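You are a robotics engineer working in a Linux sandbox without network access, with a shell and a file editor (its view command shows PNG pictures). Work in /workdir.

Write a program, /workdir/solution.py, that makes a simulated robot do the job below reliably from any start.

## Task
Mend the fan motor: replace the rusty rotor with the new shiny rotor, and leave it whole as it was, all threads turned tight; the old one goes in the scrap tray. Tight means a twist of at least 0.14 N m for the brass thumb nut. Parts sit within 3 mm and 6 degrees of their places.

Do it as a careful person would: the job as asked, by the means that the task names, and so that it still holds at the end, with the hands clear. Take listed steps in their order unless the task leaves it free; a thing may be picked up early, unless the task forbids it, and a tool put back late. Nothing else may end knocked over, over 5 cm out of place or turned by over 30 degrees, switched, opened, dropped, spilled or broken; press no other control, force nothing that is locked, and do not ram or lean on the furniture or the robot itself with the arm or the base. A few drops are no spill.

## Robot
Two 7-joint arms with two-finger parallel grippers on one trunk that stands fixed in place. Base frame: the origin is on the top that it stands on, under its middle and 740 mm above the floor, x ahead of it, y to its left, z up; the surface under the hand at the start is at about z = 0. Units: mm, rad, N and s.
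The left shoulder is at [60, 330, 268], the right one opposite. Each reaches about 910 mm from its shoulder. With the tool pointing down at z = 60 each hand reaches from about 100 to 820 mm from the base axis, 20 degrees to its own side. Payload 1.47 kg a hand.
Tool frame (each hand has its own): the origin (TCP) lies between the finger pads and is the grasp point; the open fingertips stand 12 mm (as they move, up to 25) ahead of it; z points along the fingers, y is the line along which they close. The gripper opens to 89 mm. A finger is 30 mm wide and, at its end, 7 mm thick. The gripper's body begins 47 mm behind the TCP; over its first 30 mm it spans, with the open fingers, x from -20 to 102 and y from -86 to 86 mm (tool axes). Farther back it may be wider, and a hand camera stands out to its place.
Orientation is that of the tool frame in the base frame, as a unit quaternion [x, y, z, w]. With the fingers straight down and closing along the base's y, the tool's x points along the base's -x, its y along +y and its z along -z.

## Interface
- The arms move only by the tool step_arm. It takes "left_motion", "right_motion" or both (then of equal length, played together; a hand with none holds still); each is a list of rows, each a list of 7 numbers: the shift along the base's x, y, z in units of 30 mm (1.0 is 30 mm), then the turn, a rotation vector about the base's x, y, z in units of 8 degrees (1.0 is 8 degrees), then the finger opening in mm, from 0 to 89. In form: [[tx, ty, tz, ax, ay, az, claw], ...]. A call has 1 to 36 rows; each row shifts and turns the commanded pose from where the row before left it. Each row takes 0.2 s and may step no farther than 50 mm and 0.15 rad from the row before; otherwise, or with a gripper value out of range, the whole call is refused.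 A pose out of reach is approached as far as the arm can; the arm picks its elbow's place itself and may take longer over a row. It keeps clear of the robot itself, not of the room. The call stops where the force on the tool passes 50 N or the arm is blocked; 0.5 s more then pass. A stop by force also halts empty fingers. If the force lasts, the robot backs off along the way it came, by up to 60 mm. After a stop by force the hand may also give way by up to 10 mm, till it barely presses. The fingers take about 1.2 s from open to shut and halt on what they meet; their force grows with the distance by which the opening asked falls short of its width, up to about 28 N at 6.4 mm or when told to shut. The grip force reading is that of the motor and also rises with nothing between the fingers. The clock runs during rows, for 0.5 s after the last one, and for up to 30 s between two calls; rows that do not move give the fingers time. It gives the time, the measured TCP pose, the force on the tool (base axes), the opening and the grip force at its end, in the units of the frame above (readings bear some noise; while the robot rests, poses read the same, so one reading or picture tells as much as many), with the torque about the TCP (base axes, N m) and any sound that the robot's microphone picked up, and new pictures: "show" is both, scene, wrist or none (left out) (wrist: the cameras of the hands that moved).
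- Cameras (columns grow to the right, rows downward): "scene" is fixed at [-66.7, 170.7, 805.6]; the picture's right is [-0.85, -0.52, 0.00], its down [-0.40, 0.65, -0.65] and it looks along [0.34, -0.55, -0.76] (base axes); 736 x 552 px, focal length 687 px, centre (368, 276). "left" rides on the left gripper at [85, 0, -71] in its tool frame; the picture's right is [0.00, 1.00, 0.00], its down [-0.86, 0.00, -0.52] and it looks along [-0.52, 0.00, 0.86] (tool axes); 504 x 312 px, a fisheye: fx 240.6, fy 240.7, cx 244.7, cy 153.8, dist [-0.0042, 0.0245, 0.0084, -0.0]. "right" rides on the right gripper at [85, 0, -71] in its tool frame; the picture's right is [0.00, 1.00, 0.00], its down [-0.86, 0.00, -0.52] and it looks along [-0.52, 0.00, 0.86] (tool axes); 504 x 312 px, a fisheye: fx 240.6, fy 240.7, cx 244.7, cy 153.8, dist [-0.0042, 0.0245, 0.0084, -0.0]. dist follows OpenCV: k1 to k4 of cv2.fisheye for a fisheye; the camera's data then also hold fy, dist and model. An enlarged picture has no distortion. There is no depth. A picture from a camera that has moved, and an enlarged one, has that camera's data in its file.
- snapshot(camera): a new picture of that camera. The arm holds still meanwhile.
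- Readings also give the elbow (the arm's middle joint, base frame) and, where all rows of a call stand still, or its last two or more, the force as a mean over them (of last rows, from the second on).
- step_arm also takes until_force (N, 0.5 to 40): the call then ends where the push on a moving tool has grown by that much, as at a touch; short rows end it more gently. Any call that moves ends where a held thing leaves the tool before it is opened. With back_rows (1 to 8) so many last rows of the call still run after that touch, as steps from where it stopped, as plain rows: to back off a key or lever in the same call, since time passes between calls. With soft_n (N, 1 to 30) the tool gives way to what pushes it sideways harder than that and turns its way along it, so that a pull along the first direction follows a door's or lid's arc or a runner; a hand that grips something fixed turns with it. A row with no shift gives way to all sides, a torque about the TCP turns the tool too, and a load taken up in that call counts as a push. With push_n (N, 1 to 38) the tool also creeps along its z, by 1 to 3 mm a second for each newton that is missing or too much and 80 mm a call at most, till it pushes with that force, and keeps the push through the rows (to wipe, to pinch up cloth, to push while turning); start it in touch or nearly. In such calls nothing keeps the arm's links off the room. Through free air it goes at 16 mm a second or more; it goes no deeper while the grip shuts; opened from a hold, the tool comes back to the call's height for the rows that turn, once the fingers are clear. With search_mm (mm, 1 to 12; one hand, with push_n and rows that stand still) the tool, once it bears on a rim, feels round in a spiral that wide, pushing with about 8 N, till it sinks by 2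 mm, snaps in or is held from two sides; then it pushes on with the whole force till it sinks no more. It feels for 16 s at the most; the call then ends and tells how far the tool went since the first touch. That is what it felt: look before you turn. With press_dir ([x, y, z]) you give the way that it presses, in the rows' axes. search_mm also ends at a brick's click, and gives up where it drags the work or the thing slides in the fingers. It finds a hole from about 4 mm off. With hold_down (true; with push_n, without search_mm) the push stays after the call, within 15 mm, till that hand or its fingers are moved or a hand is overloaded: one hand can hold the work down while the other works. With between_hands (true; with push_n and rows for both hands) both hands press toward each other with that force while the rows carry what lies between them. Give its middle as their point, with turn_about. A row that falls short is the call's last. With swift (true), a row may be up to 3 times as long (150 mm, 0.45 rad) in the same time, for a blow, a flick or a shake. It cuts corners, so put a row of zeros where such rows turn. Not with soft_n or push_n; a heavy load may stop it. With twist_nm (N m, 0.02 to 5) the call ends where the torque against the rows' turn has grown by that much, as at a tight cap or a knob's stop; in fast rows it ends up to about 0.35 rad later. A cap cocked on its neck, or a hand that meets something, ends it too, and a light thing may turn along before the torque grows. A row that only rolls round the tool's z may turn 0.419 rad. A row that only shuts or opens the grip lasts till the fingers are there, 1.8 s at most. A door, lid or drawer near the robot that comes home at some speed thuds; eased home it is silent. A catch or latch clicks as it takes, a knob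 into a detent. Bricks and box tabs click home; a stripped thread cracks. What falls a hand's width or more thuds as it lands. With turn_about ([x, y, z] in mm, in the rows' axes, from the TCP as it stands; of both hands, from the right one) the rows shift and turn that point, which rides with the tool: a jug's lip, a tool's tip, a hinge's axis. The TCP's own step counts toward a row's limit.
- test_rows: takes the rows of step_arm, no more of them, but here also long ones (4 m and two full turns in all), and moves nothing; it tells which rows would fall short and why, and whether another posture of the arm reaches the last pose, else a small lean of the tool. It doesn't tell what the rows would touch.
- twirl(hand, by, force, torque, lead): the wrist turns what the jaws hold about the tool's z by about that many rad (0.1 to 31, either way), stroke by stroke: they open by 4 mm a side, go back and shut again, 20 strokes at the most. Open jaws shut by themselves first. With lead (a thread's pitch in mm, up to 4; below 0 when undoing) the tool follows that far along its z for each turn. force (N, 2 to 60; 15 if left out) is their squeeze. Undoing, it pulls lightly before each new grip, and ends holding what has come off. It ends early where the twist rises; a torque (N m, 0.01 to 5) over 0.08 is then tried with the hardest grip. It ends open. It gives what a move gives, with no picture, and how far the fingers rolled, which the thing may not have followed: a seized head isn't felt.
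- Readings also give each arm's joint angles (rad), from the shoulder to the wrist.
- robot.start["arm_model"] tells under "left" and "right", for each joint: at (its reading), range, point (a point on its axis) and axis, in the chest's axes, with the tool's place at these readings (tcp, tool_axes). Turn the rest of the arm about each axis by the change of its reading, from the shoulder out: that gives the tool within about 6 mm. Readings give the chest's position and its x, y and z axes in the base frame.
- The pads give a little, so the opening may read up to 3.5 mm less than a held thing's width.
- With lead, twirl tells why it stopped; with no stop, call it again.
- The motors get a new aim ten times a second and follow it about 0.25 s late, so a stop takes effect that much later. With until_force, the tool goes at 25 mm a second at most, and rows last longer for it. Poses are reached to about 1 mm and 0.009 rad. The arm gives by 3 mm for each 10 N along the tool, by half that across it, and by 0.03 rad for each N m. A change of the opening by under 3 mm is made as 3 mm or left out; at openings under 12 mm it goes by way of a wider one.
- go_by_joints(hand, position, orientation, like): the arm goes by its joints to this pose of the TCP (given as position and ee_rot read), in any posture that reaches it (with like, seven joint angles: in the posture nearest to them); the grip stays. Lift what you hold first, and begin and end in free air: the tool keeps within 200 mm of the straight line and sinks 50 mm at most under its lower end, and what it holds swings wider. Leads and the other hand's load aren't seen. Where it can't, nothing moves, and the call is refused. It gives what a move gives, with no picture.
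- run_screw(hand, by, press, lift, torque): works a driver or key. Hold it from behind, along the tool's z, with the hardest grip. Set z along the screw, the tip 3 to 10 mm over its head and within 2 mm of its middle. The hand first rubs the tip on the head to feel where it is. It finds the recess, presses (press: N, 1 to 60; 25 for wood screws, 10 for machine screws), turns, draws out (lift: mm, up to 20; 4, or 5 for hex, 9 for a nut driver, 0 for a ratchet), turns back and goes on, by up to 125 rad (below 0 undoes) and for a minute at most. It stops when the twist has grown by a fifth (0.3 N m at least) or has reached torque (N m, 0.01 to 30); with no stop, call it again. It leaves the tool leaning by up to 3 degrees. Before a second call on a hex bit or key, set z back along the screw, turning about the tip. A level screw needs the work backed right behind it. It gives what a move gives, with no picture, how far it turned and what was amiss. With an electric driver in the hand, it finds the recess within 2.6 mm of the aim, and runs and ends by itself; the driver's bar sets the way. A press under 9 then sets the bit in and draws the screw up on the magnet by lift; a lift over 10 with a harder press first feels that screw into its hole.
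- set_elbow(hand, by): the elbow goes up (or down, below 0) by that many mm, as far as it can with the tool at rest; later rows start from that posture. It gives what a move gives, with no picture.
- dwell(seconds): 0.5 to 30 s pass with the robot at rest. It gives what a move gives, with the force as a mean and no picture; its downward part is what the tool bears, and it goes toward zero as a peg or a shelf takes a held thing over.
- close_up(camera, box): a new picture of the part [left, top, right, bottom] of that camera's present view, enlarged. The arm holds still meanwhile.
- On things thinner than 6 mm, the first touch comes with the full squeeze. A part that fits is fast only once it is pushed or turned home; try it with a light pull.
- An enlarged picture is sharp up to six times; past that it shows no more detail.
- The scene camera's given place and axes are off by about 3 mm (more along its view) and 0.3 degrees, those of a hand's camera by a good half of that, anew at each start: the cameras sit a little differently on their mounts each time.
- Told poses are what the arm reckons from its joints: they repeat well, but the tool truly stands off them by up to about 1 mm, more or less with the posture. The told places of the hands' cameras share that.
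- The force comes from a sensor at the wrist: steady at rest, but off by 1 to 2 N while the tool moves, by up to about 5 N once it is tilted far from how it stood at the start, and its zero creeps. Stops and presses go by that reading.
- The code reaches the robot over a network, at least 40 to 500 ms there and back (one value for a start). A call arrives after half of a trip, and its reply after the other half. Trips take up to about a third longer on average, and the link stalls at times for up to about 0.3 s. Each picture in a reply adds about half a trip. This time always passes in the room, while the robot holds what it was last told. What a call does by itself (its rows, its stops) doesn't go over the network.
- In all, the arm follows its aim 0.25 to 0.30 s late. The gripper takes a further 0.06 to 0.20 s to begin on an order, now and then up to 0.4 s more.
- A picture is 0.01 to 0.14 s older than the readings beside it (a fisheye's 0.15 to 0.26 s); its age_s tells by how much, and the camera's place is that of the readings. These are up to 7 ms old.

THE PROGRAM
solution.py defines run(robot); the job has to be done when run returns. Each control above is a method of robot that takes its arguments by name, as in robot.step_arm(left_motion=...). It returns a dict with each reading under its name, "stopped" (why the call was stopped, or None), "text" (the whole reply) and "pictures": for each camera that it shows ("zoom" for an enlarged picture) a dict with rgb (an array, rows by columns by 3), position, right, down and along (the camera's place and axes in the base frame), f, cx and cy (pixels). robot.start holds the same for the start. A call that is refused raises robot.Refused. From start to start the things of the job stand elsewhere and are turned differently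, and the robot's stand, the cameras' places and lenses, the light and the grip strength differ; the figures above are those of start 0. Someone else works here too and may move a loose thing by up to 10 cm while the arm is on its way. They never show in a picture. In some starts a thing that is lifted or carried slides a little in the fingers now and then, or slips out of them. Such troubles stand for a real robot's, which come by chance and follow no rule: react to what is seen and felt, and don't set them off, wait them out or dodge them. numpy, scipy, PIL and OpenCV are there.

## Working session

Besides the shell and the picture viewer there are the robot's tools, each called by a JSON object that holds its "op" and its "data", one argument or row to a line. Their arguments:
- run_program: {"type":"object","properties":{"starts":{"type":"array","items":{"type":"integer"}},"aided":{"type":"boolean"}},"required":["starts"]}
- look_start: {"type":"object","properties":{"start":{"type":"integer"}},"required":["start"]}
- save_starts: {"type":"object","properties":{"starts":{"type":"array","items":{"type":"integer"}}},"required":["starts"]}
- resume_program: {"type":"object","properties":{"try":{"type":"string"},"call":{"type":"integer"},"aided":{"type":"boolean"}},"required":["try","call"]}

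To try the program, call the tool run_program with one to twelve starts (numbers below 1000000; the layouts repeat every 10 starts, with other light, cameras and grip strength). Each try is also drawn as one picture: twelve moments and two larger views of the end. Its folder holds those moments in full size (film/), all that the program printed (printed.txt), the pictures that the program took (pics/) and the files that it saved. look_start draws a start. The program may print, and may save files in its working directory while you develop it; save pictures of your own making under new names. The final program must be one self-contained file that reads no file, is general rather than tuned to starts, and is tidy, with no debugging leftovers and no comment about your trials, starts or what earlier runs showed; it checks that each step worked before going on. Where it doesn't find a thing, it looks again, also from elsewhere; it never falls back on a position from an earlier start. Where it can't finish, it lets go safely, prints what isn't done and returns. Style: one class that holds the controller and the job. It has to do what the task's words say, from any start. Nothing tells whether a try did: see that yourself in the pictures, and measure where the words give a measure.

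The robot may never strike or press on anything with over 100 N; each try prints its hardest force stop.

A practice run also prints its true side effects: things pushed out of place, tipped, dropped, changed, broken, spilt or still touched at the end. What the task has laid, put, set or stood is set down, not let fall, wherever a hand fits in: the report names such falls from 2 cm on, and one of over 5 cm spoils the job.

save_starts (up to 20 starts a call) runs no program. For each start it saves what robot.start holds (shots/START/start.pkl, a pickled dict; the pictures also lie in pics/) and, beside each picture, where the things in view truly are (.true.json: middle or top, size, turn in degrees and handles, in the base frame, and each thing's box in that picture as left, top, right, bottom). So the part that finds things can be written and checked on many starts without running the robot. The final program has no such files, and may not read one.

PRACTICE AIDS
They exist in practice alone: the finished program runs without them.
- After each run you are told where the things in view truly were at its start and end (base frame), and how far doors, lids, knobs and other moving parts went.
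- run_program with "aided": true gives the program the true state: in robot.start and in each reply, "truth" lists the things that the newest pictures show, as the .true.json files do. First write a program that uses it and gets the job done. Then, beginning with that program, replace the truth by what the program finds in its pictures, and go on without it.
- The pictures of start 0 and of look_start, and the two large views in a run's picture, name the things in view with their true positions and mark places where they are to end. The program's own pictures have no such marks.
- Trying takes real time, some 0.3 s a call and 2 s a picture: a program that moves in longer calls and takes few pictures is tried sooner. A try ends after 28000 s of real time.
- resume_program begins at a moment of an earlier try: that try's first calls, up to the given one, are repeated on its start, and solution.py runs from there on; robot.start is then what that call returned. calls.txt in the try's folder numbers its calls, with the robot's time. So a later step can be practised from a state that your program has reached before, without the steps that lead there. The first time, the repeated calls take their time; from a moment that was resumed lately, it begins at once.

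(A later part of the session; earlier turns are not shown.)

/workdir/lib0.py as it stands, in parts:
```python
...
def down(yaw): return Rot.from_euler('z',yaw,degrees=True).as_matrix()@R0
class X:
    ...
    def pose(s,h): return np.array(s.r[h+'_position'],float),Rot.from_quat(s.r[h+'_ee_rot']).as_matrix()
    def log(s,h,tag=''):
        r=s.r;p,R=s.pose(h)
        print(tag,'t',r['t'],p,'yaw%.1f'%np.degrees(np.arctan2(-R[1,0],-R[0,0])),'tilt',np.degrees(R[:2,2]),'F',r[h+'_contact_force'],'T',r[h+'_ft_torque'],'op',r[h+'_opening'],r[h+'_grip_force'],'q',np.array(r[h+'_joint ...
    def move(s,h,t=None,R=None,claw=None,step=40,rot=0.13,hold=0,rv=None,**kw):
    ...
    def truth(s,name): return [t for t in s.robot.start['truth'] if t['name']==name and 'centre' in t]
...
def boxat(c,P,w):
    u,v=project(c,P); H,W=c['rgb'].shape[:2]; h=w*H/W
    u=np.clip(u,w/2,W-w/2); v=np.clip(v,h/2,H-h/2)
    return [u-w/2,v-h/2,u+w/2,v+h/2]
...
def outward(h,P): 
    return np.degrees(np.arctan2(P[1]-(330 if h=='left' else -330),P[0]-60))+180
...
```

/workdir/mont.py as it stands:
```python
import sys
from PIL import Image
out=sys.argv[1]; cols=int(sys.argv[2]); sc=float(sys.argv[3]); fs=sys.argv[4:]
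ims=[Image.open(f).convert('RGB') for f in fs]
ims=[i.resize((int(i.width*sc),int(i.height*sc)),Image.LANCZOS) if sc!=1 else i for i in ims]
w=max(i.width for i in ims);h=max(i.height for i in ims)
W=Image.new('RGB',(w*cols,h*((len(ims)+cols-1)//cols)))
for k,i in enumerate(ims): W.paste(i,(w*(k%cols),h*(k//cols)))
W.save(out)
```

```bash
cd /workdir
cat runs/006_start1/calls.txt | tail -4
cat >> lib0.py <<'EOF'
def brief(r): return [l for l in r['text'].split('\n') if not l.startswith(('left_','right_','chest','t:'))]
def tr(r,name): return [(t['centre'],t['yaw'],t['tilt'],t['foot_top_z'],t['size']) for t in r.get('truth',[]) if name in t['name'] and 'centre' in t]
def rows(x,h,rs,**kw):
    x.r=x.robot.step_arm(**{h+'_motion':[[float(v) for v in r] for r in rs]},**kw); x.claw[h]=rs[-1][6]; return x.r
def roll(x,h,deg,claw,step=23.5):
    n=int(np.ceil(abs(deg)/step)); ax=-x.pose(h)[1][:,2]; ax=np.array([0,0,1.])
    return [[0,0,0,*(ax*deg/n/8),claw]]*n
def dz(mm,claw): return [[0,0,mm/30,0,0,0,claw]]
def look(x,h,P,w,name=None):
    c=x.robot.start['pictures'].get(h) if False else None
    p,R=x.pose(h); c=dict(position=p+R@[85,0,-71],right=R@[0,1,0],down=R@[-.856,0,-.517],along=R@[-.517,0,.856],f=240.6,fy=240.6,cx=244.7,cy=153.8,dist=[-.0042,.0245,.0084,0],model='fisheye',rgb=np.zeros((312,504,3)))
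    r=x.robot.close_up(camera=h,box=[int(b) for b in boxat(c,P,w)])
    if name: print(name,tr(r,name))
    return r
EOF
cat lib0.py > solution.py; cat >> solution.py <<'EOF'
def run(robot):
    x=X(robot); h='right'; x.claw[h]=0
    x.log(h)
    p,R=x.pose(h)
    x.move(h,[191,-13,185],claw=0); x.move(h,[150,90,200],down(180+75),rv=[0,0,np.radians(255-360-47.5)]); x.log(h)
    x.move(h,[130,110,55]); x.move(h,[130,110,30],step=2,until_force=3); x.log(h,'nut down'); look(x,h,[130,110,20],160,'nut')
    x.move(h,claw=34); x.move(h,[130,110,200]); look(x,h,[160,130,20],300,'nut')
    N=np.array([188,-109,122.]); y0=outward(h,N)
    R=down(y0-120)
    x.move(h,[N[0],N[1],210],R); x.log(h)
    for i in range(5): x.move(h,[N[0],N[1],143],R,hold=1); x.log(h)
    rows(x,h,dz(0,0)); x.log(h)
    for i in range(4): rows(x,h,roll(x,h,4,0,2)); x.log(h,'break')
    rows(x,h,roll(x,h,240-16,0)); x.log(h,'s')
    for i in range(11):
        rows(x,h,dz(0,30)+roll(x,h,-240,30)+dz(-1 if i else .6,30)+dz(0,30)); x.log(h,'back')
        rows(x,h,dz(0,0)+dz(1.667,0)+roll(x,h,240,0)+dz(0,0)*2); x.log(h,'fwd')
        if i>6 and abs(x.r['right_contact_force'][2])<1: break
    look(x,h,N,160,'nut')
    p,R=x.pose(h); x.move(h,p+[0,0,15],step=2,until_force=5); x.log(h)
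    look(x,h,N,160,'nut')
EOF
```

```text
60 250.0 s close_up
61 267.1 s twirl
62 267.3 s snapshot
63 267.4 s close_up
```

{"op": "resume_program", "data": {
  "try": "006_start1",
  "call": 61,
  "aided": true
}}

```text
start 1: the program ran to its end; ended at 374 s after 41 calls; force stops 0; side effects: fm nut is still touched; picture: runs/007_start1/film.png
truly, at the start (base frame, mm): fan motor body middle [189.0, -61.0, 63.0], turned -91.0 degrees; shiny rotor middle [203.0, 101.0, 75.0], turned -85.0 degrees; motor end cover middle [189.0, -61.0, 111.0], turned -91.0 degrees; brass thumb nut middle [191.0, -13.0, 122.0], turned -91.0 degrees; brass thumb nut middle [188.0, -109.0, 122.0], turned -91.0 degrees; rusty rotor middle [189.0, -61.0, 103.0], turned -91.0 degrees; scrap tray top [250.0, -376.0, 4.0], turned -84.0 degrees; fan motor leaflet middle [422.0, -18.0, 133.0], turned -80.0 degrees; scrap tray middle [250.0, -376.0, 16.0], turned -84.0 degrees
truly, at the end (base frame, mm): fan motor body middle [189.0, -61.0, 63.0], turned -91.0 degrees; shiny rotor middle [203.0, 101.0, 75.0], turned -85.0 degrees; motor end cover middle [189.0, -61.0, 111.0], turned -91.0 degrees; brass thumb nut middle [130.0, 110.0, 18.0], turned -91.0 degrees; brass thumb nut middle [188.0, -110.0, 144.0], turned 147.0 degrees; rusty rotor middle [189.0, -61.0, 103.0], turned -91.0 degrees; scrap tray top [250.0, -376.0, 4.0], turned -84.0 degrees; fan motor leaflet middle [422.0, -18.0, 133.0], turned -80.0 degrees; motor parts rest middle [143.0, 151.0, 15.0], turned -85.0 degrees; scrap tray middle [250.0, -376.0, 16.0], turned -84.0 degrees; blue work t-shirt middle [436.0, 358.0, 43.0], its own corners (two of the hem, then the upper outer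 ends) [[560.0, 302.0, 2.0], [442.0, 360.0, 1.0], [454.0, 491.0, 1.0], [456.0, 247.0, 1.0]], the middle of its top edge [316.0, 379.0, 4.0], 14% lying open
 tilt [-0.   -0.11] F [0.5, 0.3, -2.6] T [0.13, -0.04, 0.04] op 21.8 28.2 q [ 1.36 -0.71 -0.33  2.86 -0.26  0.98 -1.89] 
back t 326.2 [ 188. -109.  146.] yaw119.9 tilt [0.16 0.04] F [-0.1, 0.3, 0.0] T [-0.04, 0.0, 0.02] op 30.0 0.0 q [ 0.5  -0.79  0.56  2.85  0.45  1.04  1.72] 
fwd t 330.2 [ 188.8 -108.8  146.7] yaw0.1 tilt [-0.11 -0.  ] F [2.0, 2.9, -3.8] T [0.13, -0.08, 0.01] op 21.8 27.8 q [ 1.36 -0.71 -0.33  2.86 -0.26  0.98 -1.89] 
back t 334.5 [ 188.4 -109.2  146.7] yaw119.7 tilt [0.21 0.14] F [-0.2, 0.2, 0.1] T [0.0, 0.0, 0.02] op 30.0 0.1 q [ 0.48 -0.8   0.58  2.85  0.47  1.05  1.71] 
fwd t 338.5 [ 188.1 -108.9  147.4] yaw-0.3 tilt [0. 0.] F [2.9, 3.3, -3.2] T [-0.02, 0.0, 0.01] op 21.8 27.6 q [ 1.35 -0.72 -0.32  2.86 -0.25  0.98 -1.89] 
back t 342.8 [ 188.  -109.3  147.2] yaw119.9 tilt [ 0.2  -0.11] F [0.0, 0.2, 0.1] T [-0.02, 0.02, 0.02] op 30.0 0.1 q [ 0.47 -0.8   0.59  2.85  0.47  1.05  1.71] 
fwd t 346.8 [ 188.3 -108.9  147.9] yaw0.1 tilt [0. 0.] F [2.5, 3.2, -3.7] T [0.14, -0.08, 0.01] op 21.8 28.5 q [ 1.35 -0.72 -0.32  2.86 -0.25  0.98 -1.9 ] 
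back t 350.9 [ 187.9 -109.1  148.3] yaw119.8 tilt [ 0.1  -0.06] F [-0.1, 0.2, 0.0] T [-0.01, 0.02, 0.02] op 30.0 0.1 q [ 0.47 -0.81  0.59  2.85  0.47  1.06  1.71] 
fwd t 355.2 [ 188.4 -108.4  148.8] yaw-0.0 tilt [ 0.   -0.11] F [2.9, 3.3, -3.6] T [0.11, -0.09, 0.0] op 21.8 27.3 q [ 1.35 -0.72 -0.32  2.86 -0.25  0.99 -1.89] 
back t 359.2 [ 187.9 -108.6  148.9] yaw119.7 tilt [ 0.1  -0.06] F [0.1, 0.3, 0.2] T [-0.04, 0.04, 0.01] op 30.0 0.0 q [ 0.47 -0.81  0.59  2.85  0.47  1.06  1.71] 
fwd t 363.5 [ 188.5 -108.7  149.5] yaw0.3 tilt [ 0.11 -0.11] F [2.3, 2.8, -3.4] T [0.14, -0.03, 0.03] op 21.8 27.4 q [ 1.36 -0.72 -0.32  2.86 -0.25  0.99 -1.89] 
back t 367.6 [ 188.2 -109.1  149.2] yaw119.9 tilt [0.16 0.04] F [0.0, 0.2, 0.1] T [-0.02, 0.01, 0.03] op 30.0 0.0 q [ 0.47 -0.81  0.59  2.85  0.47  1.06  1.71] 
fwd t 371.6 [ 188.7 -109.1  151.2] yaw-0.2 tilt [-0.12 -0.23] F [-0.2, 0.2, -0.2] T [-0.03, -0.01, 0.02] op 21.8 27.9 q [ 1.35 -0.72 -0.32  2.85 -0.25  1.   -1.89] 
nut [([130.0, 110.0, 18.0], -91.0, 0, [10.0, 25.0], [22.0, 22.0, 15.0]), ([188.0, -109.0, 129.0], 147.0, 1, [121.0, 137.0], [22.0, 22.0, 15.0])]
 t 374.1 [ 188.2 -109.4  166. ] yaw-0.2 tilt [-0.12 -0.23] F [0.0, 0.0, -0.4] T [0.0, 0.03, 0.02] op 21.8 28.1 q [ 1.35 -0.75 -0.3   2.83 -0.24  1.06 -1.89] 
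nut [([130.0, 110.0, 18.0], -91.0, 0, [10.0, 25.0], [22.0, 22.0, 15.0]), ([188.0, -110.0, 144.0], 147.0, 1, [136.0, 152.0], [22.0, 22.0, 15.0])]
```

```bash
cd /workdir; R=$(ls -d runs/* | tail -1); cat $R/printed.txt | cut -c1-260; python3 mont.py tmp/a.png 4 0.75 $R/pics/*zoom.png
```

```text
 t 267.1 [190.7 -13.2 153.1] yaw47.5 tilt [0.23 0.6 ] F [0.0, 0.2, -0.1] T [-0.01, 0.01, 0.02] op 21.1 28.2 q [ 1.13 -0.34  0.05  2.61  0.02  0.85 -2.81] it has come off its thread and is still held
 t 273.0 [151.2  90.5 199.5] yaw-104.8 tilt [ 0.15 -0.75] F [-0.1, 0.3, 0.0] T [-0.04, -0.01, 0.02] op 21.1 28.5 q [ 0.85 -0.1   0.5   2.22  0.05  1.02  0.01] 
nut down t 277.3 [130.7 110.2  38. ] yaw-104.7 tilt [ 0.15 -0.75] F [-0.2, -0.3, 0.8] T [0.0, -0.02, 0.03] op 21.1 28.2 q [ 0.92  0.3   0.48  2.32 -0.26  0.58  0.29] stopped in row 11 (right hand): the force on the tool changed by as much as was asked; the com
nut [([131.0, 110.0, 18.0], -90.0, 2, [10.0, 26.0], [22.0, 22.0, 15.0]), ([188.0, -109.0, 122.0], -91.0, 0, [115.0, 130.0], [22.0, 22.0, 15.0])]
nut [([130.0, 110.0, 18.0], -91.0, 0, [10.0, 25.0], [22.0, 22.0, 15.0]), ([188.0, -109.0, 122.0], -91.0, 0, [115.0, 130.0], [22.0, 22.0, 15.0])]
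 t 285.0 [ 189.5 -108.3  209.4] yaw119.6 tilt [ 0. -0.] F [0.1, 0.7, 0.6] T [-0.06, 0.02, 0.01] op 34.4 0.1 q [ 0.48 -0.86  0.48  2.71  0.38  1.26  1.74] 
 t 286.2 [ 187.6 -109.2  142.9] yaw120.3 tilt [-0.06 -0.1 ] F [-0.2, 0.2, 0.4] T [-0.01, -0.01, 0.03] op 34.4 0.1 q [ 0.5  -0.78  0.57  2.86  0.46  1.03  1.72] 
 t 287.3 [ 188. -109.  143.] yaw119.7 tilt [ 0. -0.] F [-0.1, 0.0, 0.3] T [0.0, 0.0, 0.02] op 34.4 0.1 q [ 0.5  -0.78  0.57  2.86  0.46  1.03  1.73] 
 t 288.3 [ 188. -109.  143.] yaw119.7 tilt [ 0. -0.] F [-0.1, 0.3, 0.5] T [-0.04, -0.01, 0.02] op 34.4 0.0 q [ 0.5  -0.78  0.57  2.86  0.46  1.03  1.73] 
 t 289.4 [ 187.9 -109.   142.9] yaw120.3 tilt [ 0. -0.] F [-0.1, 0.2, 0.4] T [-0.02, -0.01, 0.03] op 34.4 0.1 q [ 0.5  -0.78  0.56  2.86  0.46  1.03  1.72] 
 t 290.4 [ 188.  -109.   142.9] yaw119.7 tilt [ 0. -0.] F [-0.1, 0.4, 0.3] T [-0.05, -0.01, 0.03] op 34.4 0.0 q [ 0.5  -0.78  0.57  2.86  0.46  1.03  1.73] 
 t 291.7 [ 188.5 -109.   142.9] yaw119.7 tilt [0.16 0.04] F [2.9, 2.2, 0.4] T [-0.13, 0.06, 0.09] op 21.8 27.8 q [ 0.5  -0.78  0.57  2.86  0.46  1.02  1.73] 
break t 292.7 [ 188.5 -109.1  142.8] yaw123.8 tilt [0.16 0.05] F [0.2, 1.1, 0.0] T [-0.08, -0.03, -0.07] op 21.8 27.9 q [ 0.51 -0.78  0.55  2.86  0.45  1.02  1.67] 
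break t 293.8 [ 188.5 -109.1  142.8] yaw127.6 tilt [0.2  0.16] F [0.1, 1.3, 0.2] T [-0.11, 0.14, 0.05] op 21.8 28.1 q [ 0.53 -0.77  0.54  2.86  0.43  1.01  1.61] 
break t 294.8 [ 188.5 -109.1  142.8] yaw131.8 tilt [0.2  0.16] F [2.9, 2.0, 0.5] T [-0.1, -0.02, -0.05] op 21.8 27.6 q [ 0.54 -0.77  0.53  2.87  0.42  1.01  1.54] 
break t 295.9 [ 188.5 -109.1  142.8] yaw135.6 tilt [0.39 0.34] F [2.7, 3.5, 0.3] T [-0.09, 0.09, -0.02] op 21.8 27.7 q [ 0.56 -0.77  0.51  2.87  0.41  1.    1.49] 
s t 298.6 [ 188.6 -109.   143.1] yaw0.1 tilt [ 0.23 -0.11] F [2.0, 2.4, 0.3] T [-0.03, 0.04, 0.01] op 21.8 27.9 q [ 1.35 -0.7  -0.31  2.87 -0.25  0.96 -1.9 ] 
back t 302.4 [ 187.8 -109.1  143.5] yaw120.0 tilt [0.27 0.24] F [-0.1, 0.3, 0.4] T [-0.03, 0.0, 0.02] op 29.6 0.1 q [ 0.5  -0.79  0.56  2.86  0.46  1.03  1.72] 
fwd t 306.7 [ 188.6 -108.6  145.2] yaw0.1 tilt [0.11 0.  ] F [1.8, 2.7, -0.5] T [-0.08, -0.02, 0.02] op 21.8 28.2 q [ 1.35 -0.71 -0.32  2.87 -0.25  0.97 -1.9 ] 
back t 310.3 [ 188.2 -109.3  144.4] yaw119.7 tilt [ 0.26 -0.02] F [-0.4, 0.3, 0.4] T [-0.04, -0.05, 0.02] op 30.0 0.0 q [ 0.5  -0.79  0.57  2.86  0.46  1.03  1.73] 
fwd t 314.6 [ 188.3 -108.6  145.1] yaw-0.2 tilt [ 0.11 -0.23] F [0.7, 1.3, -2.6] T [-0.05, 0.03, 0.01] op 21.8 28.2 q [ 1.37 -0.71 -0.33  2.87 -0.26  0.98 -1.88] 
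back t 318.2 [ 188.3 -109.1  145.5] yaw119.7 tilt [0.31 0.08] F [-0.3, 0.1, 0.2] T [0.0, -0.02, 0.02] op 30.0 0.1 q [ 0.49 -0.79  0.57  2.86  0.46  1.04  1.72] 
fwd t 322.3 [ 188.3 -108.6  146.1] yaw-0.1 tilt [-0.   -0.11] F [0.5, 0.3, -2.6] T [0.13, -0.04, 0.04] op 21.8 28.2 q [ 1.36 -0.71 -0.33  2.86 -0.26  0.98 -1.89] 
back t 326.2 [ 188. -109.  146.] yaw119.9 tilt [0.16 0.04] F [-0.1, 0.3, 0.0] T [-0.04, 0.0, 0.02] op 30.0 0.0 q [ 0.5  -0.79  0.56  2.85  0.45  1.04  1.72] 
fwd t 330.2 [ 188.8 -108.8  146.7] yaw0.1 tilt [-0.11 -0.  ] F [2.0, 2.9, -3.8] T [0.13, -0.08, 0.01] op 21.8 27.8 q [ 1.36 -0.71 -0.33  2.86 -0.26  0.98 -1.89] 
back t 334.5 [ 188.4 -109.2  146.7] yaw119.7 tilt [0.21 0.14] F [-0.2, 0.2, 0.1] T [0.0, 0.0, 0.02] op 30.0 0.1 q [ 0.48 -0.8   0.58  2.85  0.47  1.05  1.71] 
fwd t 338.5 [ 188.1 -108.9  147.4] yaw-0.3 tilt [0. 0.] F [2.9, 3.3, -3.2] T [-0.02, 0.0, 0.01] op 21.8 27.6 q [ 1.35 -0.72 -0.32  2.86 -0.25  0.98 -1.89] 
back t 342.8 [ 188.  -109.3  147.2] yaw119.9 tilt [ 0.2  -0.11] F [0.0, 0.2, 0.1] T [-0.02, 0.02, 0.02] op 30.0 0.1 q [ 0.47 -0.8   0.59  2.85  0.47  1.05  1.71] 
fwd t 346.8 [ 188.3 -108.9  147.9] yaw0.1 tilt [0. 0.] F [2.5, 3.2, -3.7] T [0.14, -0.08, 0.01] op 21.8 28.5 q [ 1.35 -0.72 -0.32  2.86 -0.25  0.98 -1.9 ] 
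back t 350.9 [ 187.9 -109.1  148.3] yaw119.8 tilt [ 0.1  -0.06] F [-0.1, 0.2, 0.0] T [-0.01, 0.02, 0.02] op 30.0 0.1 q [ 0.47 -0.81  0.59  2.85  0.47  1.06  1.71] 
fwd t 355.2 [ 188.4 -108.4  148.8] yaw-0.0 tilt [ 0.   -0.11] F [2.9, 3.3, -3.6] T [0.11, -0.09, 0.0] op 21.8 27.3 q [ 1.35 -0.72 -0.32  2.86 -0.25  0.99 -1.89] 
back t 359.2 [ 187.9 -108.6  148.9] yaw119.7 tilt [ 0.1  -0.06] F [0.1, 0.3, 0.2] T [-0.04, 0.04, 0.01] op 30.0 0.0 q [ 0.47 -0.81  0.59  2.85  0.47  1.06  1.71] 
fwd t 363.5 [ 188.5 -108.7  149.5] yaw0.3 tilt [ 0.11 -0.11] F [2.3, 2.8, -3.4] T [0.14, -0.03, 0.03] op 21.8 27.4 q [ 1.36 -0.72 -0.32  2.86 -0.25  0.99 -1.89] 
back t 367.6 [ 188.2 -109.1  149.2] yaw119.9 tilt [0.16 0.04] F [0.0, 0.2, 0.1] T [-0.02, 0.01, 0.03] op 30.0 0.0 q [ 0.47 -0.81  0.59  2.85  0.47  1.06  1.71] 
fwd t 371.6 [ 188.7 -109.1  151.2] yaw-0.2 tilt [-0.12 -0.23] F [-0.2, 0.2, -0.2] T [-0.03, -0.01, 0.02] op 21.8 27.9 q [ 1.35 -0.72 -0.32  2.85 -0.25  1.   -1.89] 
nut [([130.0, 110.0, 18.0], -91.0, 0, [10.0, 25.0], [22.0, 22.0, 15.0]), ([188.0, -109.0, 129.0], 147.0, 1, [121.0, 137.0], [22.0, 22.0, 15.0])]
 t 374.1 [ 188.2 -109.4  166. ] yaw-0.2 tilt [-0.12 -0.23] F [0.0, 0.0, -0.4] T [0.0, 0.03, 0.02] op 21.8 28.1 q [ 1.35 -0.75 -0.3   2.83 -0.24  1.06 -1.89] 
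nut [([130.0, 110.0, 18.0], -91.0, 0, [10.0, 25.0], [22.0, 22.0, 15.0]), ([188.0, -110.0, 144.0], 147.0, 1, [136.0, 152.0], [22.0, 22.0, 15.0])]
```

```bash
cd /workdir
tail -2 runs/007_start1/calls.txt
cat lib0.py > solution.py; cat >> solution.py <<'EOF'
def go(x,h,P,R,tag='',n=1):
    for i in range(n): x.move(h,P,R,hold=1)
    x.log(h,tag)
def press(x,h,z,f,tag,step=2):
    p,R=x.pose(h); x.move(h,[p[0],p[1],z],step=step,until_force=f); x.log(h,tag)
def run(robot):
    x=X(robot); h='right'; x.claw[h]=0
    M=np.array([189.3,-61,0]); Z=np.array([0,0,1.]); R=down(180+60)
    x.move(h,[188,-109,200]); x.move(h,[170,70,200],R,rv=[0,0,np.radians(-120)])
    go(x,h,[170,70,48],R); press(x,h,30,3,'nut2 down'); x.move(h,claw=34); x.move(h,[170,70,210])
    Rc=down(180)
    go(x,h,M+Z*210,Rc); look(x,h,M+Z*120,200)
    x.move(h,claw=40); go(x,h,M+Z*145,Rc,'cover',2); look(x,h,M+Z*120,250)
    rows(x,h,dz(0,0)); x.log(h,'cover shut'); pc,_=x.pose(h)
    press(x,h,155,15,'lift',3);x.move(h,M+Z*240,step=10,hold=2); x.log(h,'up'); print(x.r['right_mean force']); r=look(x,h,M+Z*200,250,'cover'); print([t for t in r['truth'] if 'spacer' in t['name'] or 'sleeve' in t['name'] or t['name'] not in ('fan motor body','shiny rotor','motor end cover','brass thumb nut','rusty rotor','scrap tray','fan motor leaflet','motor parts rest','blue work t-shirt')])
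    C=np.array([120,165,0]); x.move(h,C+Z*240,down(250)); go(x,h,C+Z*75,down(250)); press(x,h,50,4,'cover down'); pc2,Rc2=x.pose(h); x.move(h,claw=40); look(x,h,C+Z*40,250,'cover'); x.move(h,C+Z*220); look(x,h,C+Z*40,250,'cover')
    go(x,h,M+Z*220,Rc); r=look(x,h,M+Z*110,200)
    sp=[t for t in r['truth'] if t['name'] not in ('fan motor body','shiny rotor','motor end cover','brass thumb nut','rusty rotor','scrap tray','fan motor leaflet','motor parts rest','blue work t-shirt')]; print(sp); sp=sp[0]; nm=sp['name']
    top=sp['foot_top_z'][1]; Rs=down(270)
    x.move(h,claw=28); go(x,h,M+Z*200,Rs); go(x,h,M+Z*(top-10+25.4),Rs,'spacer',2); look(x,h,M+Z*110,200); rows(x,h,dz(0,0)); x.log(h,'sp shut'); ps,_=x.pose(h)
    x.move(h,M+Z*235,step=10); x.log(h); look(x,h,M+Z*210,160,nm)
    S=np.array([175,125,0]); S=np.array([90,100,0]); hs=top-sp['foot_top_z'][0]
    x.move(h,S+Z*235); go(x,h,S+Z*(10+hs+15.4+6),Rs); press(x,h,30,3,'sp down'); ps2,_=x.pose(h); x.move(h,claw=28); x.move(h,S+Z*200); look(x,h,S+Z*20,250,nm)
    Rr=down(270)
    go(x,h,M+Z*220,Rr); look(x,h,M+Z*110,200); x.move(h,claw=24); go(x,h,M+Z*155,Rr,'rotor',2); rows(x,h,dz(0,0)); x.log(h,'shut'); pr,_=x.pose(h)
    press(x,h,165,20,'lift',3); x.move(h,M+Z*260,step=10,hold=2); x.log(h); print(x.r['right_mean force']); look(x,h,M+Z*190,250,'rusty')
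    robot.snapshot(camera='scene')
    x.move(h,[260,-300,260],down(180)); x.log(h)
    Rt=Rot.from_euler('x',-55,degrees=True).as_matrix()@down(-90)
    print(Rt)
    T=np.array([250,-376,0]); tip=T+[0,-55,4+6+40]; P=tip-Rt[:,2]*115
    x.move(h,P+Z*100,Rt); x.log(h,'tilted'); look(x,h,P+Z*100+Rt[:,2]*60,300,'rusty')
    x.move(h,P-Z*25); x.log(h); press(x,h,P[2]-50,3,'tray'); look(x,h,T,300,'rusty'); robot.snapshot(camera='scene'); x.move(h,claw=30,hold=2); look(x,h,T,300,'rusty'); print(brief(x.r))
    x.move(h,P+Z*120); look(x,h,T,300,'rusty')
    x.move(h,[260,-200,260],Rr); 
    Sh=np.array(x.truth('shiny rotor')[0]['centre'])*[1,1,0]
    go(x,h,Sh+Z*210,Rr); look(x,h,Sh+Z*90,200); x.move(h,claw=24); go(x,h,Sh+Z*127,Rr,'shiny',2); look(x,h,Sh+Z*90,200); rows(x,h,dz(0,0)); x.log(h,'shut')
    x.move(h,Sh+Z*260,step=10); look(x,h,Sh+Z*190,250,'shiny')
    go(x,h,M+Z*260,Rr); look(x,h,M+Z*150,250,'shiny'); go(x,h,[pr[0],pr[1],215],Rr,'',2); look(x,h,M+Z*100,250,'shiny')
    press(x,h,150,5,'rotor in',4); look(x,h,M+Z*100,250,'shiny'); x.move(h,claw=24); x.move(h,M+Z*220); look(x,h,M+Z*100,250,'shiny')
    x.move(h,claw=28); x.move(h,S+Z*220,Rs); go(x,h,ps2+Z*0.3,Rs,'',2); rows(x,h,dz(0,0)); x.move(h,S+Z*235); go(x,h,[ps[0],ps[1],165+hs+15.4+5],Rs,'',2); look(x,h,M+Z*170,160,nm)
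    press(x,h,ps[2]-3,4,'spacer on',4); x.move(h,claw=28); x.move(h,M+Z*220); look(x,h,M+Z*100,250,nm)
    x.move(h,C+Z*220,Rc2,claw=40); go(x,h,pc2+Z*.3,Rc2,'',2); rows(x,h,dz(0,0)); x.move(h,C+Z*240); go(x,h,[pc[0],pc[1],240],Rc); go(x,h,[pc[0],pc[1],200],Rc,'',2); look(x,h,M+Z*160,250,'cover')
    press(x,h,pc[2]-3,6,'cover on',4); x.move(h,claw=40); x.move(h,M+Z*220); look(x,h,M+Z*100,250,'cover')
    N=np.array([188,-109,0.]); y0=240
    x.move(h,[170,70,210],down(y0),claw=34); r=look(x,h,[170,70,20],200,'nut'); Q=np.array([t['centre'] for t in r['truth'] if 'nut' in t['name'] and t['centre'][1]<90][0])
    go(x,h,[Q[0],Q[1],38.2],down(y0),'',2); rows(x,h,dz(0,0)); x.move(h,[170,70,210]); x.move(h,N+Z*210,down(360),rv=[0,0,np.radians(120)]); go(x,h,N+Z*160,down(0),'',2); look(x,h,N+Z*130,160,'nut')
    press(x,h,140,4,'nut on',2); look(x,h,N+Z*130,160,'nut')
    for i in range(8):
        rows(x,h,dz(0,0)+dz(-1.667,0)+roll(x,h,-240,0)+dz(0,0)*2); x.log(h,'fwd'); 
        rows(x,h,dz(0,30)+roll(x,h,240,30)+dz(1,30)+dz(0,30))
        if i in (0,1,7): look(x,h,N+Z*130,160,'nut')
    rows(x,h,dz(0,0))
    for i in range(12):
        rows(x,h,roll(x,h,-20,0,2),twist_nm=0.2); x.log(h,'tight'); print(brief(x.r))
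        if x.r['stopped']: break
    look(x,h,N+Z*130,160,'nut')
EOF
```

```text
101 374.1 s step_arm
102 374.2 s close_up
```

{"op": "resume_program", "data": {
  "try": "007_start1",
  "call": 102,
  "aided": true
}}

```text
start 1: the program ran to its end; ended at 665 s after 155 calls; force stops 0; side effects: fm nut is still touched; picture: runs/008_start1/film.png
truly, at the start (base frame, mm): fan motor body middle [189.0, -61.0, 63.0], turned -91.0 degrees; shiny rotor middle [203.0, 101.0, 75.0], turned -85.0 degrees; motor end cover middle [189.0, -61.0, 111.0], turned -91.0 degrees; brass thumb nut middle [191.0, -13.0, 122.0], turned -91.0 degrees; brass thumb nut middle [188.0, -109.0, 122.0], turned -91.0 degrees; rusty rotor middle [189.0, -61.0, 103.0], turned -91.0 degrees; scrap tray top [250.0, -376.0, 4.0], turned -84.0 degrees; fan motor leaflet middle [422.0, -18.0, 133.0], turned -80.0 degrees; scrap tray middle [250.0, -376.0, 16.0], turned -84.0 degrees
truly, at the end (base frame, mm): fan motor body middle [189.0, -61.0, 63.0], turned -91.0 degrees; shiny rotor middle [189.0, -61.0, 103.0], turned -86.0 degrees; nylon spacer middle [94.0, 82.0, 18.0], turned -84.0 degrees; motor end cover middle [190.0, -61.0, 111.0], turned -115.0 degrees; brass thumb nut middle [131.0, 110.0, 18.0], turned -91.0 degrees; brass thumb nut middle [188.0, -109.0, 123.0], turned 141.0 degrees; rusty rotor middle [251.0, -352.0, 26.0], turned 0.0 degrees; scrap tray top [250.0, -376.0, 4.0], turned -84.0 degrees; fan motor leaflet middle [422.0, -18.0, 133.0], turned -80.0 degrees; motor parts rest middle [143.0, 151.0, 15.0], turned -85.0 degrees; scrap tray middle [250.0, -376.0, 16.0], turned -84.0 degrees; blue work t-shirt middle [436.0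, 358.0, 43.0], its own corners (two of the hem, then the upper outer ends) [[560.0, 302.0, 2.0], [442.0, 360.0, 1.0], [454.0, 491.0, 1.0], [456.0, 247.0, 1.0]], the middle of its top edge [316.0, 379.0, 4.0], 14% lying open
618]"]
tight t 640.6 [ 188.4 -108.6  146.2] yaw-59.7 tilt [ 0.14 -0.21] F [0.1, -0.1, 0.4] T [-0.01, 0.03, 0.05] op 21.5 28.6 q [ 1.17 -0.69 -0.13  2.87 -0.1   0.96 -0.97] 
["right joints allow a turn about the tool's z of: [5.061, -2.967]"]
tight t 643.3 [ 188.4 -108.5  146.2] yaw-80.0 tilt [ 0.03 -0.32] F [-0.2, 0.0, 0.4] T [-0.03, 0.03, 0.05] op 21.5 28.0 q [ 1.09 -0.68 -0.05  2.87 -0.04  0.95 -0.67] 
["right joints allow a turn about the tool's z of: [4.712, -3.316]"]
tight t 645.9 [ 188.4 -108.5  146.2] yaw-99.8 tilt [-0.03 -0.32] F [-0.2, 0.0, 0.6] T [0.01, 0.02, 0.06] op 21.5 27.8 q [ 1.04 -0.68  0.01  2.87  0.    0.95 -0.36] 
["right joints allow a turn about the tool's z of: [4.363, -3.665]"]
tight t 648.6 [ 188.4 -108.5  146.1] yaw-120.2 tilt [-0.14 -0.21] F [2.4, -2.6, 0.7] T [0.0, 0.0, 0.06] op 21.5 27.3 q [ 0.96 -0.68  0.09  2.87  0.07  0.96 -0.05] 
["right joints allow a turn about the tool's z of: [4.014, -4.014]"]
tight t 651.2 [ 188.4 -108.5  146.1] yaw-139.8 tilt [-0.18 -0.19] F [2.7, -2.7, 0.9] T [-0.01, -0.01, 0.06] op 21.5 28.4 q [ 0.89 -0.68  0.16  2.87  0.13  0.96  0.24] 
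["right joints allow a turn about the tool's z of: [3.665, -4.363]"]
tight t 653.9 [ 188.4 -108.6  146. ] yaw-160.0 tilt [-0.23 -0.04] F [-0.1, -0.5, 0.4] T [0.02, 0.04, 0.03] op 21.5 28.5 q [ 0.81 -0.7   0.24  2.87  0.19  0.97  0.54] 
["right joints allow a turn about the tool's z of: [3.316, -4.712]"]
tight t 656.5 [ 188.4 -108.6  146. ] yaw-179.8 tilt [-0.34  0.11] F [-0.5, -0.7, 0.4] T [0.04, 0.02, 0.05] op 21.5 27.5 q [ 0.74 -0.71  0.31  2.87  0.25  0.98  0.84] 
["right joints allow a turn about the tool's z of: [2.967, -5.061]"]
tight t 659.2 [ 188.4 -108.6  145.9] yaw160.0 tilt [-0.21  0.15] F [0.1, -0.8, 0.7] T [0.01, 0.02, 0.05] op 21.5 27.8 q [ 0.69 -0.72  0.37  2.86  0.3   0.99  1.15] 
["right joints allow a turn about the tool's z of: [2.618, -5.411]"]
tight t 661.8 [ 188.5 -108.6  145.8] yaw140.2 tilt [-0.28  0.22] F [-3.1, -2.9, 1.4] T [-0.01, -0.01, 0.05] op 21.5 28.2 q [ 0.61 -0.74  0.45  2.86  0.36  1.    1.44] 
["right joints allow a turn about the tool's z of: [2.269, -5.76]"]
tight t 665.3 [ 188.4 -108.6  145.8] yaw119.9 tilt [-0.18  0.37] F [-0.1, 0.0, 0.5] T [0.01, 0.0, 0.04] op 21.5 27.7 q [ 0.54 -0.77  0.52  2.86  0.42  1.02  1.75] 
["right joints allow a turn about the tool's z of: [1.92, -6.109]"]
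nut [([131.0, 110.0, 18.0], -91.0, 0, [10.0, 25.0], [22.0, 22.0, 15.0]), ([188.0, -109.0, 123.0], 141.0, 0, [116.0, 131.0], [22.0, 22.0, 15.0])]
```

```bash
cd /workdir; R=$(ls -d runs/* | tail -1); cat $R/printed.txt | sed 's/ q \[[^]]*\]//; s/stopped in row//; s/the force on the tool changed by as much as was asked.*/TOUCH/' | cut -c1-240 | head -75; ls $R/pics/*.png | wc -l
```

```text
 t 380.8 [170.7  69.6  47.8] yaw-120.3 tilt [-0.26 -0.01] F [-0.2, 0.0, -0.1] T [0.02, -0.01, 0.01] op 21.8 28.1 
nut2 down t 382.7 [170.6  70.   39.4] yaw-120.4 tilt [-0.26 -0.01] F [-0.1, 0.1, 0.6] T [-0.02, 0.01, 0.02] op 21.8 27.6  6 (right hand): TOUCH
 t 388.0 [189.5 -61.6 209.8] yaw-179.8 tilt [0.11 0.  ] F [-0.1, 0.3, 0.2] T [-0.05, 0.01, 0.02] op 34.0 0.1 
cover t 391.5 [189.7 -60.5 145. ] yaw180.0 tilt [0.34 0.11] F [-0.2, 0.2, 0.3] T [-0.03, 0.0, 0.02] op 40.0 0.1 
cover shut t 393.1 [189.2 -60.2 144.9] yaw-179.7 tilt [0.34 0.  ] F [-0.2, -0.5, 0.3] T [-0.02, 0.0, 0.04] op 24.1 28.1 
lift t 394.6 [189.1 -60.4 155.6] yaw-179.7 tilt [0.34 0.12] F [0.0, -0.1, -0.6] T [-0.02, 0.02, 0.01] op 24.1 27.2 
up t 397.4 [189.6 -61.6 239.8] yaw-179.7 tilt [0.34 0.12] F [-0.1, -0.1, -0.8] T [0.02, 0.01, 0.02] op 24.1 27.9 
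[-0.2, -0.13, -0.67]
cover [([190.0, -62.0, 206.0], -91.0, 0, [185.0, 227.0], [111.0, 76.0, 42.0])]
[{'name': 'nylon spacer', 'centre': [190.0, -61.0, 103.0], 'size': [16.0, 15.0, 16.0], 'yaw': -91.0, 'tilt': 0, 'foot_top_z': [95.0, 111.0]}]
 t 401.1 [125.1 146.9 221.4] yaw-116.0 tilt [ 0.06 -0.1 ] F [-0.3, 0.0, -0.8] T [0.0, -0.02, 0.02] op 24.1 28.1 
cover down t 418.5 [126.  146.6  73. ] yaw-116.0 tilt [ 0.28 -0.23] F [0.9, 0.3, 1.5] T [-0.01, -0.03, 0.08] op 24.1 27.9  6 (right hand): TOUCH
cover [([122.0, 143.0, 38.0], -25.0, 12, [4.0, 72.0], [111.0, 76.0, 42.0])]
cover [([122.0, 143.0, 38.0], -25.0, 12, [4.0, 72.0], [111.0, 76.0, 42.0])]
 t 424.0 [188.7 -61.6 219.3] yaw180.0 tilt [0.34 0.11] F [0.0, 0.1, 0.2] T [0.0, 0.03, 0.03] op 40.3 0.0 
[{'name': 'nylon spacer', 'centre': [190.0, -61.0, 103.0], 'size': [16.0, 15.0, 16.0], 'yaw': -91.0, 'tilt': 0, 'foot_top_z': [95.0, 111.0]}]
 t 428.9 [188.6 -61.3 199.9] yaw-90.0 tilt [-0.08 -0.41] F [0.0, 0.0, 0.3] T [-0.01, 0.01, 0.03] op 28.5 0.0 
spacer t 431.2 [189.3 -61.  126.4] yaw-90.2 tilt [-0.08 -0.08] F [-0.1, -0.1, 0.3] T [0.02, 0.02, 0.04] op 28.5 0.1 
sp shut t 432.9 [189.3 -60.9 126.4] yaw-90.0 tilt [0.   0.16] F [0.3, -0.2, 0.4] T [0.01, 0.02, 0.04] op 15.2 27.9 
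 t 435.7 [189.4 -61.1 235.1] yaw-90.0 tilt [0.   0.16] F [0.1, 0.1, 0.1] T [-0.02, 0.05, 0.03] op 15.2 28.3 
nylon spacer [([189.0, -61.0, 212.0], -91.0, 0, [204.0, 220.0], [16.0, 15.0, 16.0])]
 t 438.5 [102.9  79.8 234.1] yaw-90.0 tilt [0.   0.16] F [-0.3, -0.1, 0.4] T [0.02, -0.01, 0.04] op 15.2 28.1 
sp down t 461.1 [103.   79.9 232.1] yaw-90.0 tilt [0.   0.16] F [0.2, 0.0, 0.3] T [0.01, 0.06, 0.04] op 15.2 28.0 
nylon spacer [([94.0, 82.0, 18.0], -84.0, 0, [10.0, 26.0], [16.0, 15.0, 16.0])]
 t 465.2 [189.2 -61.8 220.1] yaw-90.1 tilt [0.   0.16] F [-0.1, 0.0, 0.3] T [0.01, 0.03, 0.02] op 27.8 0.1 
rotor t 469.4 [189.3 -60.8 154.9] yaw-90.0 tilt [0.   0.16] F [0.0, 0.1, 0.2] T [-0.02, 0.03, 0.03] op 23.7 0.1 
shut t 470.8 [189.5 -60.8 154.7] yaw-90.0 tilt [-0.16 -0.32] F [0.9, -0.3, 0.3] T [-0.04, 0.0, 0.03] op 7.8 28.0 
lift t 472.2 [189.5 -61.4 164.8] yaw-90.0 tilt [-0.32 -0.16] F [0.1, 0.0, -2.5] T [-0.01, -0.01, 0.03] op 7.8 27.7 
 t 475.3 [189.5 -61.5 260.8] yaw-90.0 tilt [-0.32 -0.16] F [0.0, 0.0, -2.5] T [-0.01, 0.02, 0.02] op 7.8 28.2 
[-0.15, -0.03, -2.4]
rusty [([189.0, -61.0, 208.0], -91.0, 0, [146.0, 271.0], [44.0, 44.0, 125.0])]
 t 478.9 [ 259.5 -299.7  259. ] yaw-180.0 tilt [ 0.   -0.46] F [0.1, 0.0, -2.5] T [-0.01, 0.05, 0.04] op 7.8 28.2 
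[[-0.    1.    0.  ]
 [ 0.57  0.   -0.82]
 [-0.82 -0.   -0.57]]
tilted t 482.4 [ 249.7 -334.8  215.5] yaw-90.1 tilt [ -0.04 -47.01] F [-0.3, 0.2, -2.4] T [0.13, -0.01, 0.07] op 7.8 28.2 
rusty [([250.0, -365.0, 175.0], -90.0, 24, [109.0, 241.0], [44.0, 44.0, 125.0])]
 t 484.0 [ 250.3 -337.5   92.1] yaw-89.6 tilt [ -0.07 -47.19] F [-0.1, 1.3, 2.1] T [-0.01, 0.01, 0.04] op 7.8 27.6 
tray t 487.4 [ 250.2 -337.    69.7] yaw-89.7 tilt [ -0.18 -47.13] F [-0.1, 0.5, 0.4] T [0.06, -0.01, 0.06] op 7.8 28.3  14 (right hand): TOUCH
rusty [([250.0, -379.0, 41.0], -90.0, 57, [-12.0, 93.0], [44.0, 44.0, 125.0])]
rusty [([251.0, -352.0, 26.0], 0.0, 90, [4.0, 49.0], [44.0, 44.0, 125.0])]
["right joints allow a turn about the tool's z of: [3.316, -2.793]"]
rusty [([251.0, -352.0, 26.0], 0.0, 90, [4.0, 49.0], [44.0, 44.0, 125.0])]
 t 496.1 [203.  101.3 209.2] yaw-90.2 tilt [0.   0.32] F [-0.1, -0.2, 0.3] T [0.01, 0.02, 0.04] op 30.0 0.0 
shiny t 499.8 [203.8 100.9 127. ] yaw-90.2 tilt [ 0.08 -0.08] F [0.0, -0.2, 0.2] T [0.02, 0.01, 0.02] op 24.1 0.1 
shut t 501.4 [203.6 100.8 126.8] yaw-90.2 tilt [ 0.08 -0.08] F [-0.3, -0.2, 0.3] T [0.03, 0.0, 0.03] op 7.8 27.3 
shiny [([203.0, 102.0, 208.0], -85.0, 0, [145.0, 270.0], [44.0, 44.0, 125.0])]
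 t 506.9 [189.4 -62.  258.9] yaw-89.7 tilt [-0.16 -0.32] F [-0.1, -0.2, -2.6] T [0.01, 0.01, 0.03] op 7.8 28.2 
shiny [([189.0, -61.0, 207.0], -85.0, 0, [144.0, 269.0], [44.0, 44.0, 125.0])]
 t 509.4 [189.3 -60.4 215.5] yaw-90.2 tilt [-0.08 -0.08] F [0.0, -0.1, -2.5] T [0.0, 0.02, 0.04] op 7.8 27.6 
shiny [([189.0, -60.0, 163.0], -85.0, 0, [101.0, 226.0], [44.0, 44.0, 125.0])]
rotor in t 513.8 [190.1 -60.5 155.1] yaw-90.2 tilt [-0.08 -0.08] F [0.0, 0.1, -2.3] T [0.02, 0.01, 0.03] op 7.8 27.9  17 (right hand): TOUCH
shiny [([190.0, -60.0, 103.0], -86.0, 1, [40.0, 165.0], [44.0, 44.0, 125.0])]
shiny [([189.0, -61.0, 103.0], -86.0, 0, [40.0, 165.0], [44.0, 44.0, 125.0])]
 t 521.8 [102.9  79.8 232.1] yaw-90.2 tilt [0.16 0.16] F [-0.1, -0.1, 0.5] T [0.01, 0.02, 0.04] op 28.1 0.1 
 t 527.0 [189.7 -61.  201.5] yaw-90.2 tilt [-0.08 -0.08] F [-0.1, 0.0, 0.3] T [-0.02, 0.01, 0.02] op 0.0 21.4 
nylon spacer []
spacer on t 528.9 [189.8 -60.9 189.4] yaw-90.2 tilt [-0.08 -0.08] F [-0.1, 0.0, 0.7] T [0.0, 0.01, 0.04] op 0.0 21.8  6 (right hand): TOUCH
nylon spacer []
 t 536.0 [125.9 146.4  73.4] yaw-116.2 tilt [0.1  0.06] F [-0.2, 0.0, 0.4] T [0.0, 0.01, 0.03] op 40.0 0.0 
 t 541.4 [189.2 -61.1 240.5] yaw-180.0 tilt [ 0.23 -0.23] F [0.1, -0.1, -0.4] T [0.01, 0.05, 0.02] op 24.4 28.0 
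 t 543.7 [189.2 -59.5 200.5] yaw-179.9 tilt [-0.23 -0.  ] F [0.0, -0.1, 1.1] T [0.03, 0.05, 0.03] op 24.4 27.4 
cover [([185.0, -60.0, 165.0], -88.0, 9, [136.0, 194.0], [111.0, 76.0, 42.0])]
cover on t 545.0 [189.7 -59.8 200. ] yaw-179.9 tilt [-0.11  0.34] F [-0.1, 0.0, -0.5] T [-0.02, 0.0, 0.03] op 24.1 28.0  3 (right hand): TOUCH
cover [([190.0, -61.0, 111.0], -115.0, 0, [90.0, 132.0], [111.0, 76.0, 42.0])]
nut [([131.0, 110.0, 18.0], -91.0, 0, [10.0, 25.0], [22.0, 22.0, 15.0]), ([170.0, 70.0, 18.0], 27.0, 0, [10.0, 25.0], [22.0, 22.0, 15.0])]
 t 552.8 [169.3  70.1  38.3] yaw-120.2 tilt [-0.02  0.26] F [-0.3, -0.1, 0.4] T [0.0, -0.02, 0.03] op 34.4 0.1 
 t 562.3 [ 188.5 -108.2  160.1] yaw0.1 tilt [0.23 0.  ] F [-0.2, -0.2, 0.1] T [0.01, 0.0, 0.04] op 21.8 27.6 
nut [([131.0, 110.0, 18.0], -91.0, 0, [10.0, 25.0], [22.0, 22.0, 15.0]), ([189.0, -108.0, 139.0], 147.0, 2, [132.0, 147.0], [22.0, 22.0, 15.0])]
nut on t 564.6 [ 188.2 -108.3  151.4] yaw0.1 tilt [0.23 0.  ] F [-0.2, -0.3, 0.0] T [0.01, 0.01, 0.04] op 21.8 27.8  7 (right hand): TOUCH
nut [([131.0, 110.0, 18.0], -91.0, 0, [10.0, 25.0], [22.0, 22.0, 15.0]), ([188.0, -108.0, 131.0], 147.0, 2, [123.0, 139.0], [22.0, 22.0, 15.0])]
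fwd t 568.4 [ 188.6 -108.6  150.2] yaw120.0 tilt [-0.08  0.31] F [-0.1, -0.1, 0.0] T [-0.01, 0.01, 0.03] op 21.8 28.1 
nut [([131.0, 110.0, 18.0], -91.0, 0, [10.0, 25.0], [22.0, 22.0, 15.0]), ([188.0, -109.0, 127.0], -94.0, 0, [120.0, 135.0], [22.0, 22.0, 15.0])]
fwd t 576.5 [ 188.7 -108.8  150. ] yaw120.0 tilt [-0.1   0.06] F [-3.5, -3.8, 4.5] T [-0.04, -0.02, 0.06] op 21.8 27.7 
nut [([131.0, 110.0, 18.0], -91.0, 0, [10.0, 25.0], [22.0, 22.0, 15.0]), ([188.0, -109.0, 127.0], 25.0, 0, [119.0, 134.0], [22.0, 22.0, 15.0])]
36
```

```bash
cd /workdir
R=runs/008_start1; grep -a 'fwd\|tight' $R/printed.txt | head -11| cut -c1-130; ls $R/pics/*.png | xargs -n1 basename | tr '\n' ' '; python3 mont.py tmp/a.png 4 0.75 $(ls $R/pics/*zoom.png | head -12);  python3 mont.py tmp/b.png 4 0.75 $(ls $R/pics/*zoom.png | tail -n +13 | head -12)
```

```text
fwd t 568.4 [ 188.6 -108.6  150.2] yaw120.0 tilt [-0.08  0.31] F [-0.1, -0.1, 0.0] T [-0.01, 0.01, 0.03] op 21.8 28.1 q [ 0.55 -0.
fwd t 576.5 [ 188.7 -108.8  150. ] yaw120.0 tilt [-0.1   0.06] F [-3.5, -3.8, 4.5] T [-0.04, -0.02, 0.06] op 21.8 27.7 q [ 0.55 -0
fwd t 584.7 [ 188.6 -109.5  149.5] yaw119.7 tilt [0.06 0.1 ] F [-1.8, -5.7, 5.9] T [-0.05, -0.02, 0.06] op 21.8 28.0 q [ 0.55 -0.7
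fwd t 593.3 [ 188.6 -109.   149.6] yaw120.0 tilt [0.06 0.1 ] F [-1.9, -5.9, 4.7] T [-0.06, -0.03, 0.06] op 21.8 28.2 q [ 0.55 -0.7
fwd t 601.6 [ 188.3 -108.8  147.9] yaw119.6 tilt [-0.04  0.16] F [-3.1, -4.3, 5.3] T [-0.06, 0.02, 0.05] op 21.8 28.3 q [ 0.53 -0.
fwd t 609.9 [ 188.6 -109.3  147.4] yaw119.7 tilt [-0.1   0.06] F [-0.5, -6.3, 5.9] T [-0.04, 0.02, 0.06] op 21.5 27.9 q [ 0.54 -0.
fwd t 618.4 [ 188.2 -108.9  147.2] yaw119.9 tilt [ 0.04 -0.16] F [-1.7, -5.5, 4.4] T [-0.07, -0.02, 0.07] op 21.5 28.0 q [ 0.54 -0
fwd t 626.7 [ 188.6 -108.7  145.9] yaw119.6 tilt [-0.1   0.06] F [-1.2, -6.1, 5.6] T [-0.01, 0.02, 0.05] op 21.5 28.0 q [ 0.54 -0.
tight t 635.3 [ 188.4 -108.5  146.1] yaw-19.8 tilt [ 0.23 -0.04] F [-0.2, -0.7, 0.7] T [-0.01, -0.02, 0.06] op 21.5 27.8 q [ 1.32 
tight t 638.0 [ 188.4 -108.6  146.3] yaw-39.9 tilt [ 0.22 -0.08] F [-0.2, 0.0, 0.7] T [-0.01, 0.05, 0.06] op 21.5 27.5 q [ 1.24 -0
tight t 640.6 [ 188.4 -108.6  146.2] yaw-59.7 tilt [ 0.14 -0.21] F [0.1, -0.1, 0.4] T [-0.01, 0.03, 0.05] op 21.5 28.6 q [ 1.17 -0
129_zoom.png 138_zoom.png 142_zoom.png 146_zoom.png 154_zoom.png 156_zoom.png 158_zoom.png 164_zoom.png 167_zoom.png 176_zoom.png 178_zoom.png 185_zoom.png 186_scene.png 189_zoom.png 192_zoom.png 193_scene.png 195_zoom.png 197_zoom.png 200_zoom.png 204_zoom.png 207_zoom.png 209_zoom.png 212_zoom.png 215_zoom.png 218_zoom.png 227_zoom.png 231_zoom.png 241_zoom.png 245_zoom.png 247_zoom.png 255_zoom.png 257_zoom.png 261_zoom.png 264_zoom.png 278_zoom.png 293_zoom.png 
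```

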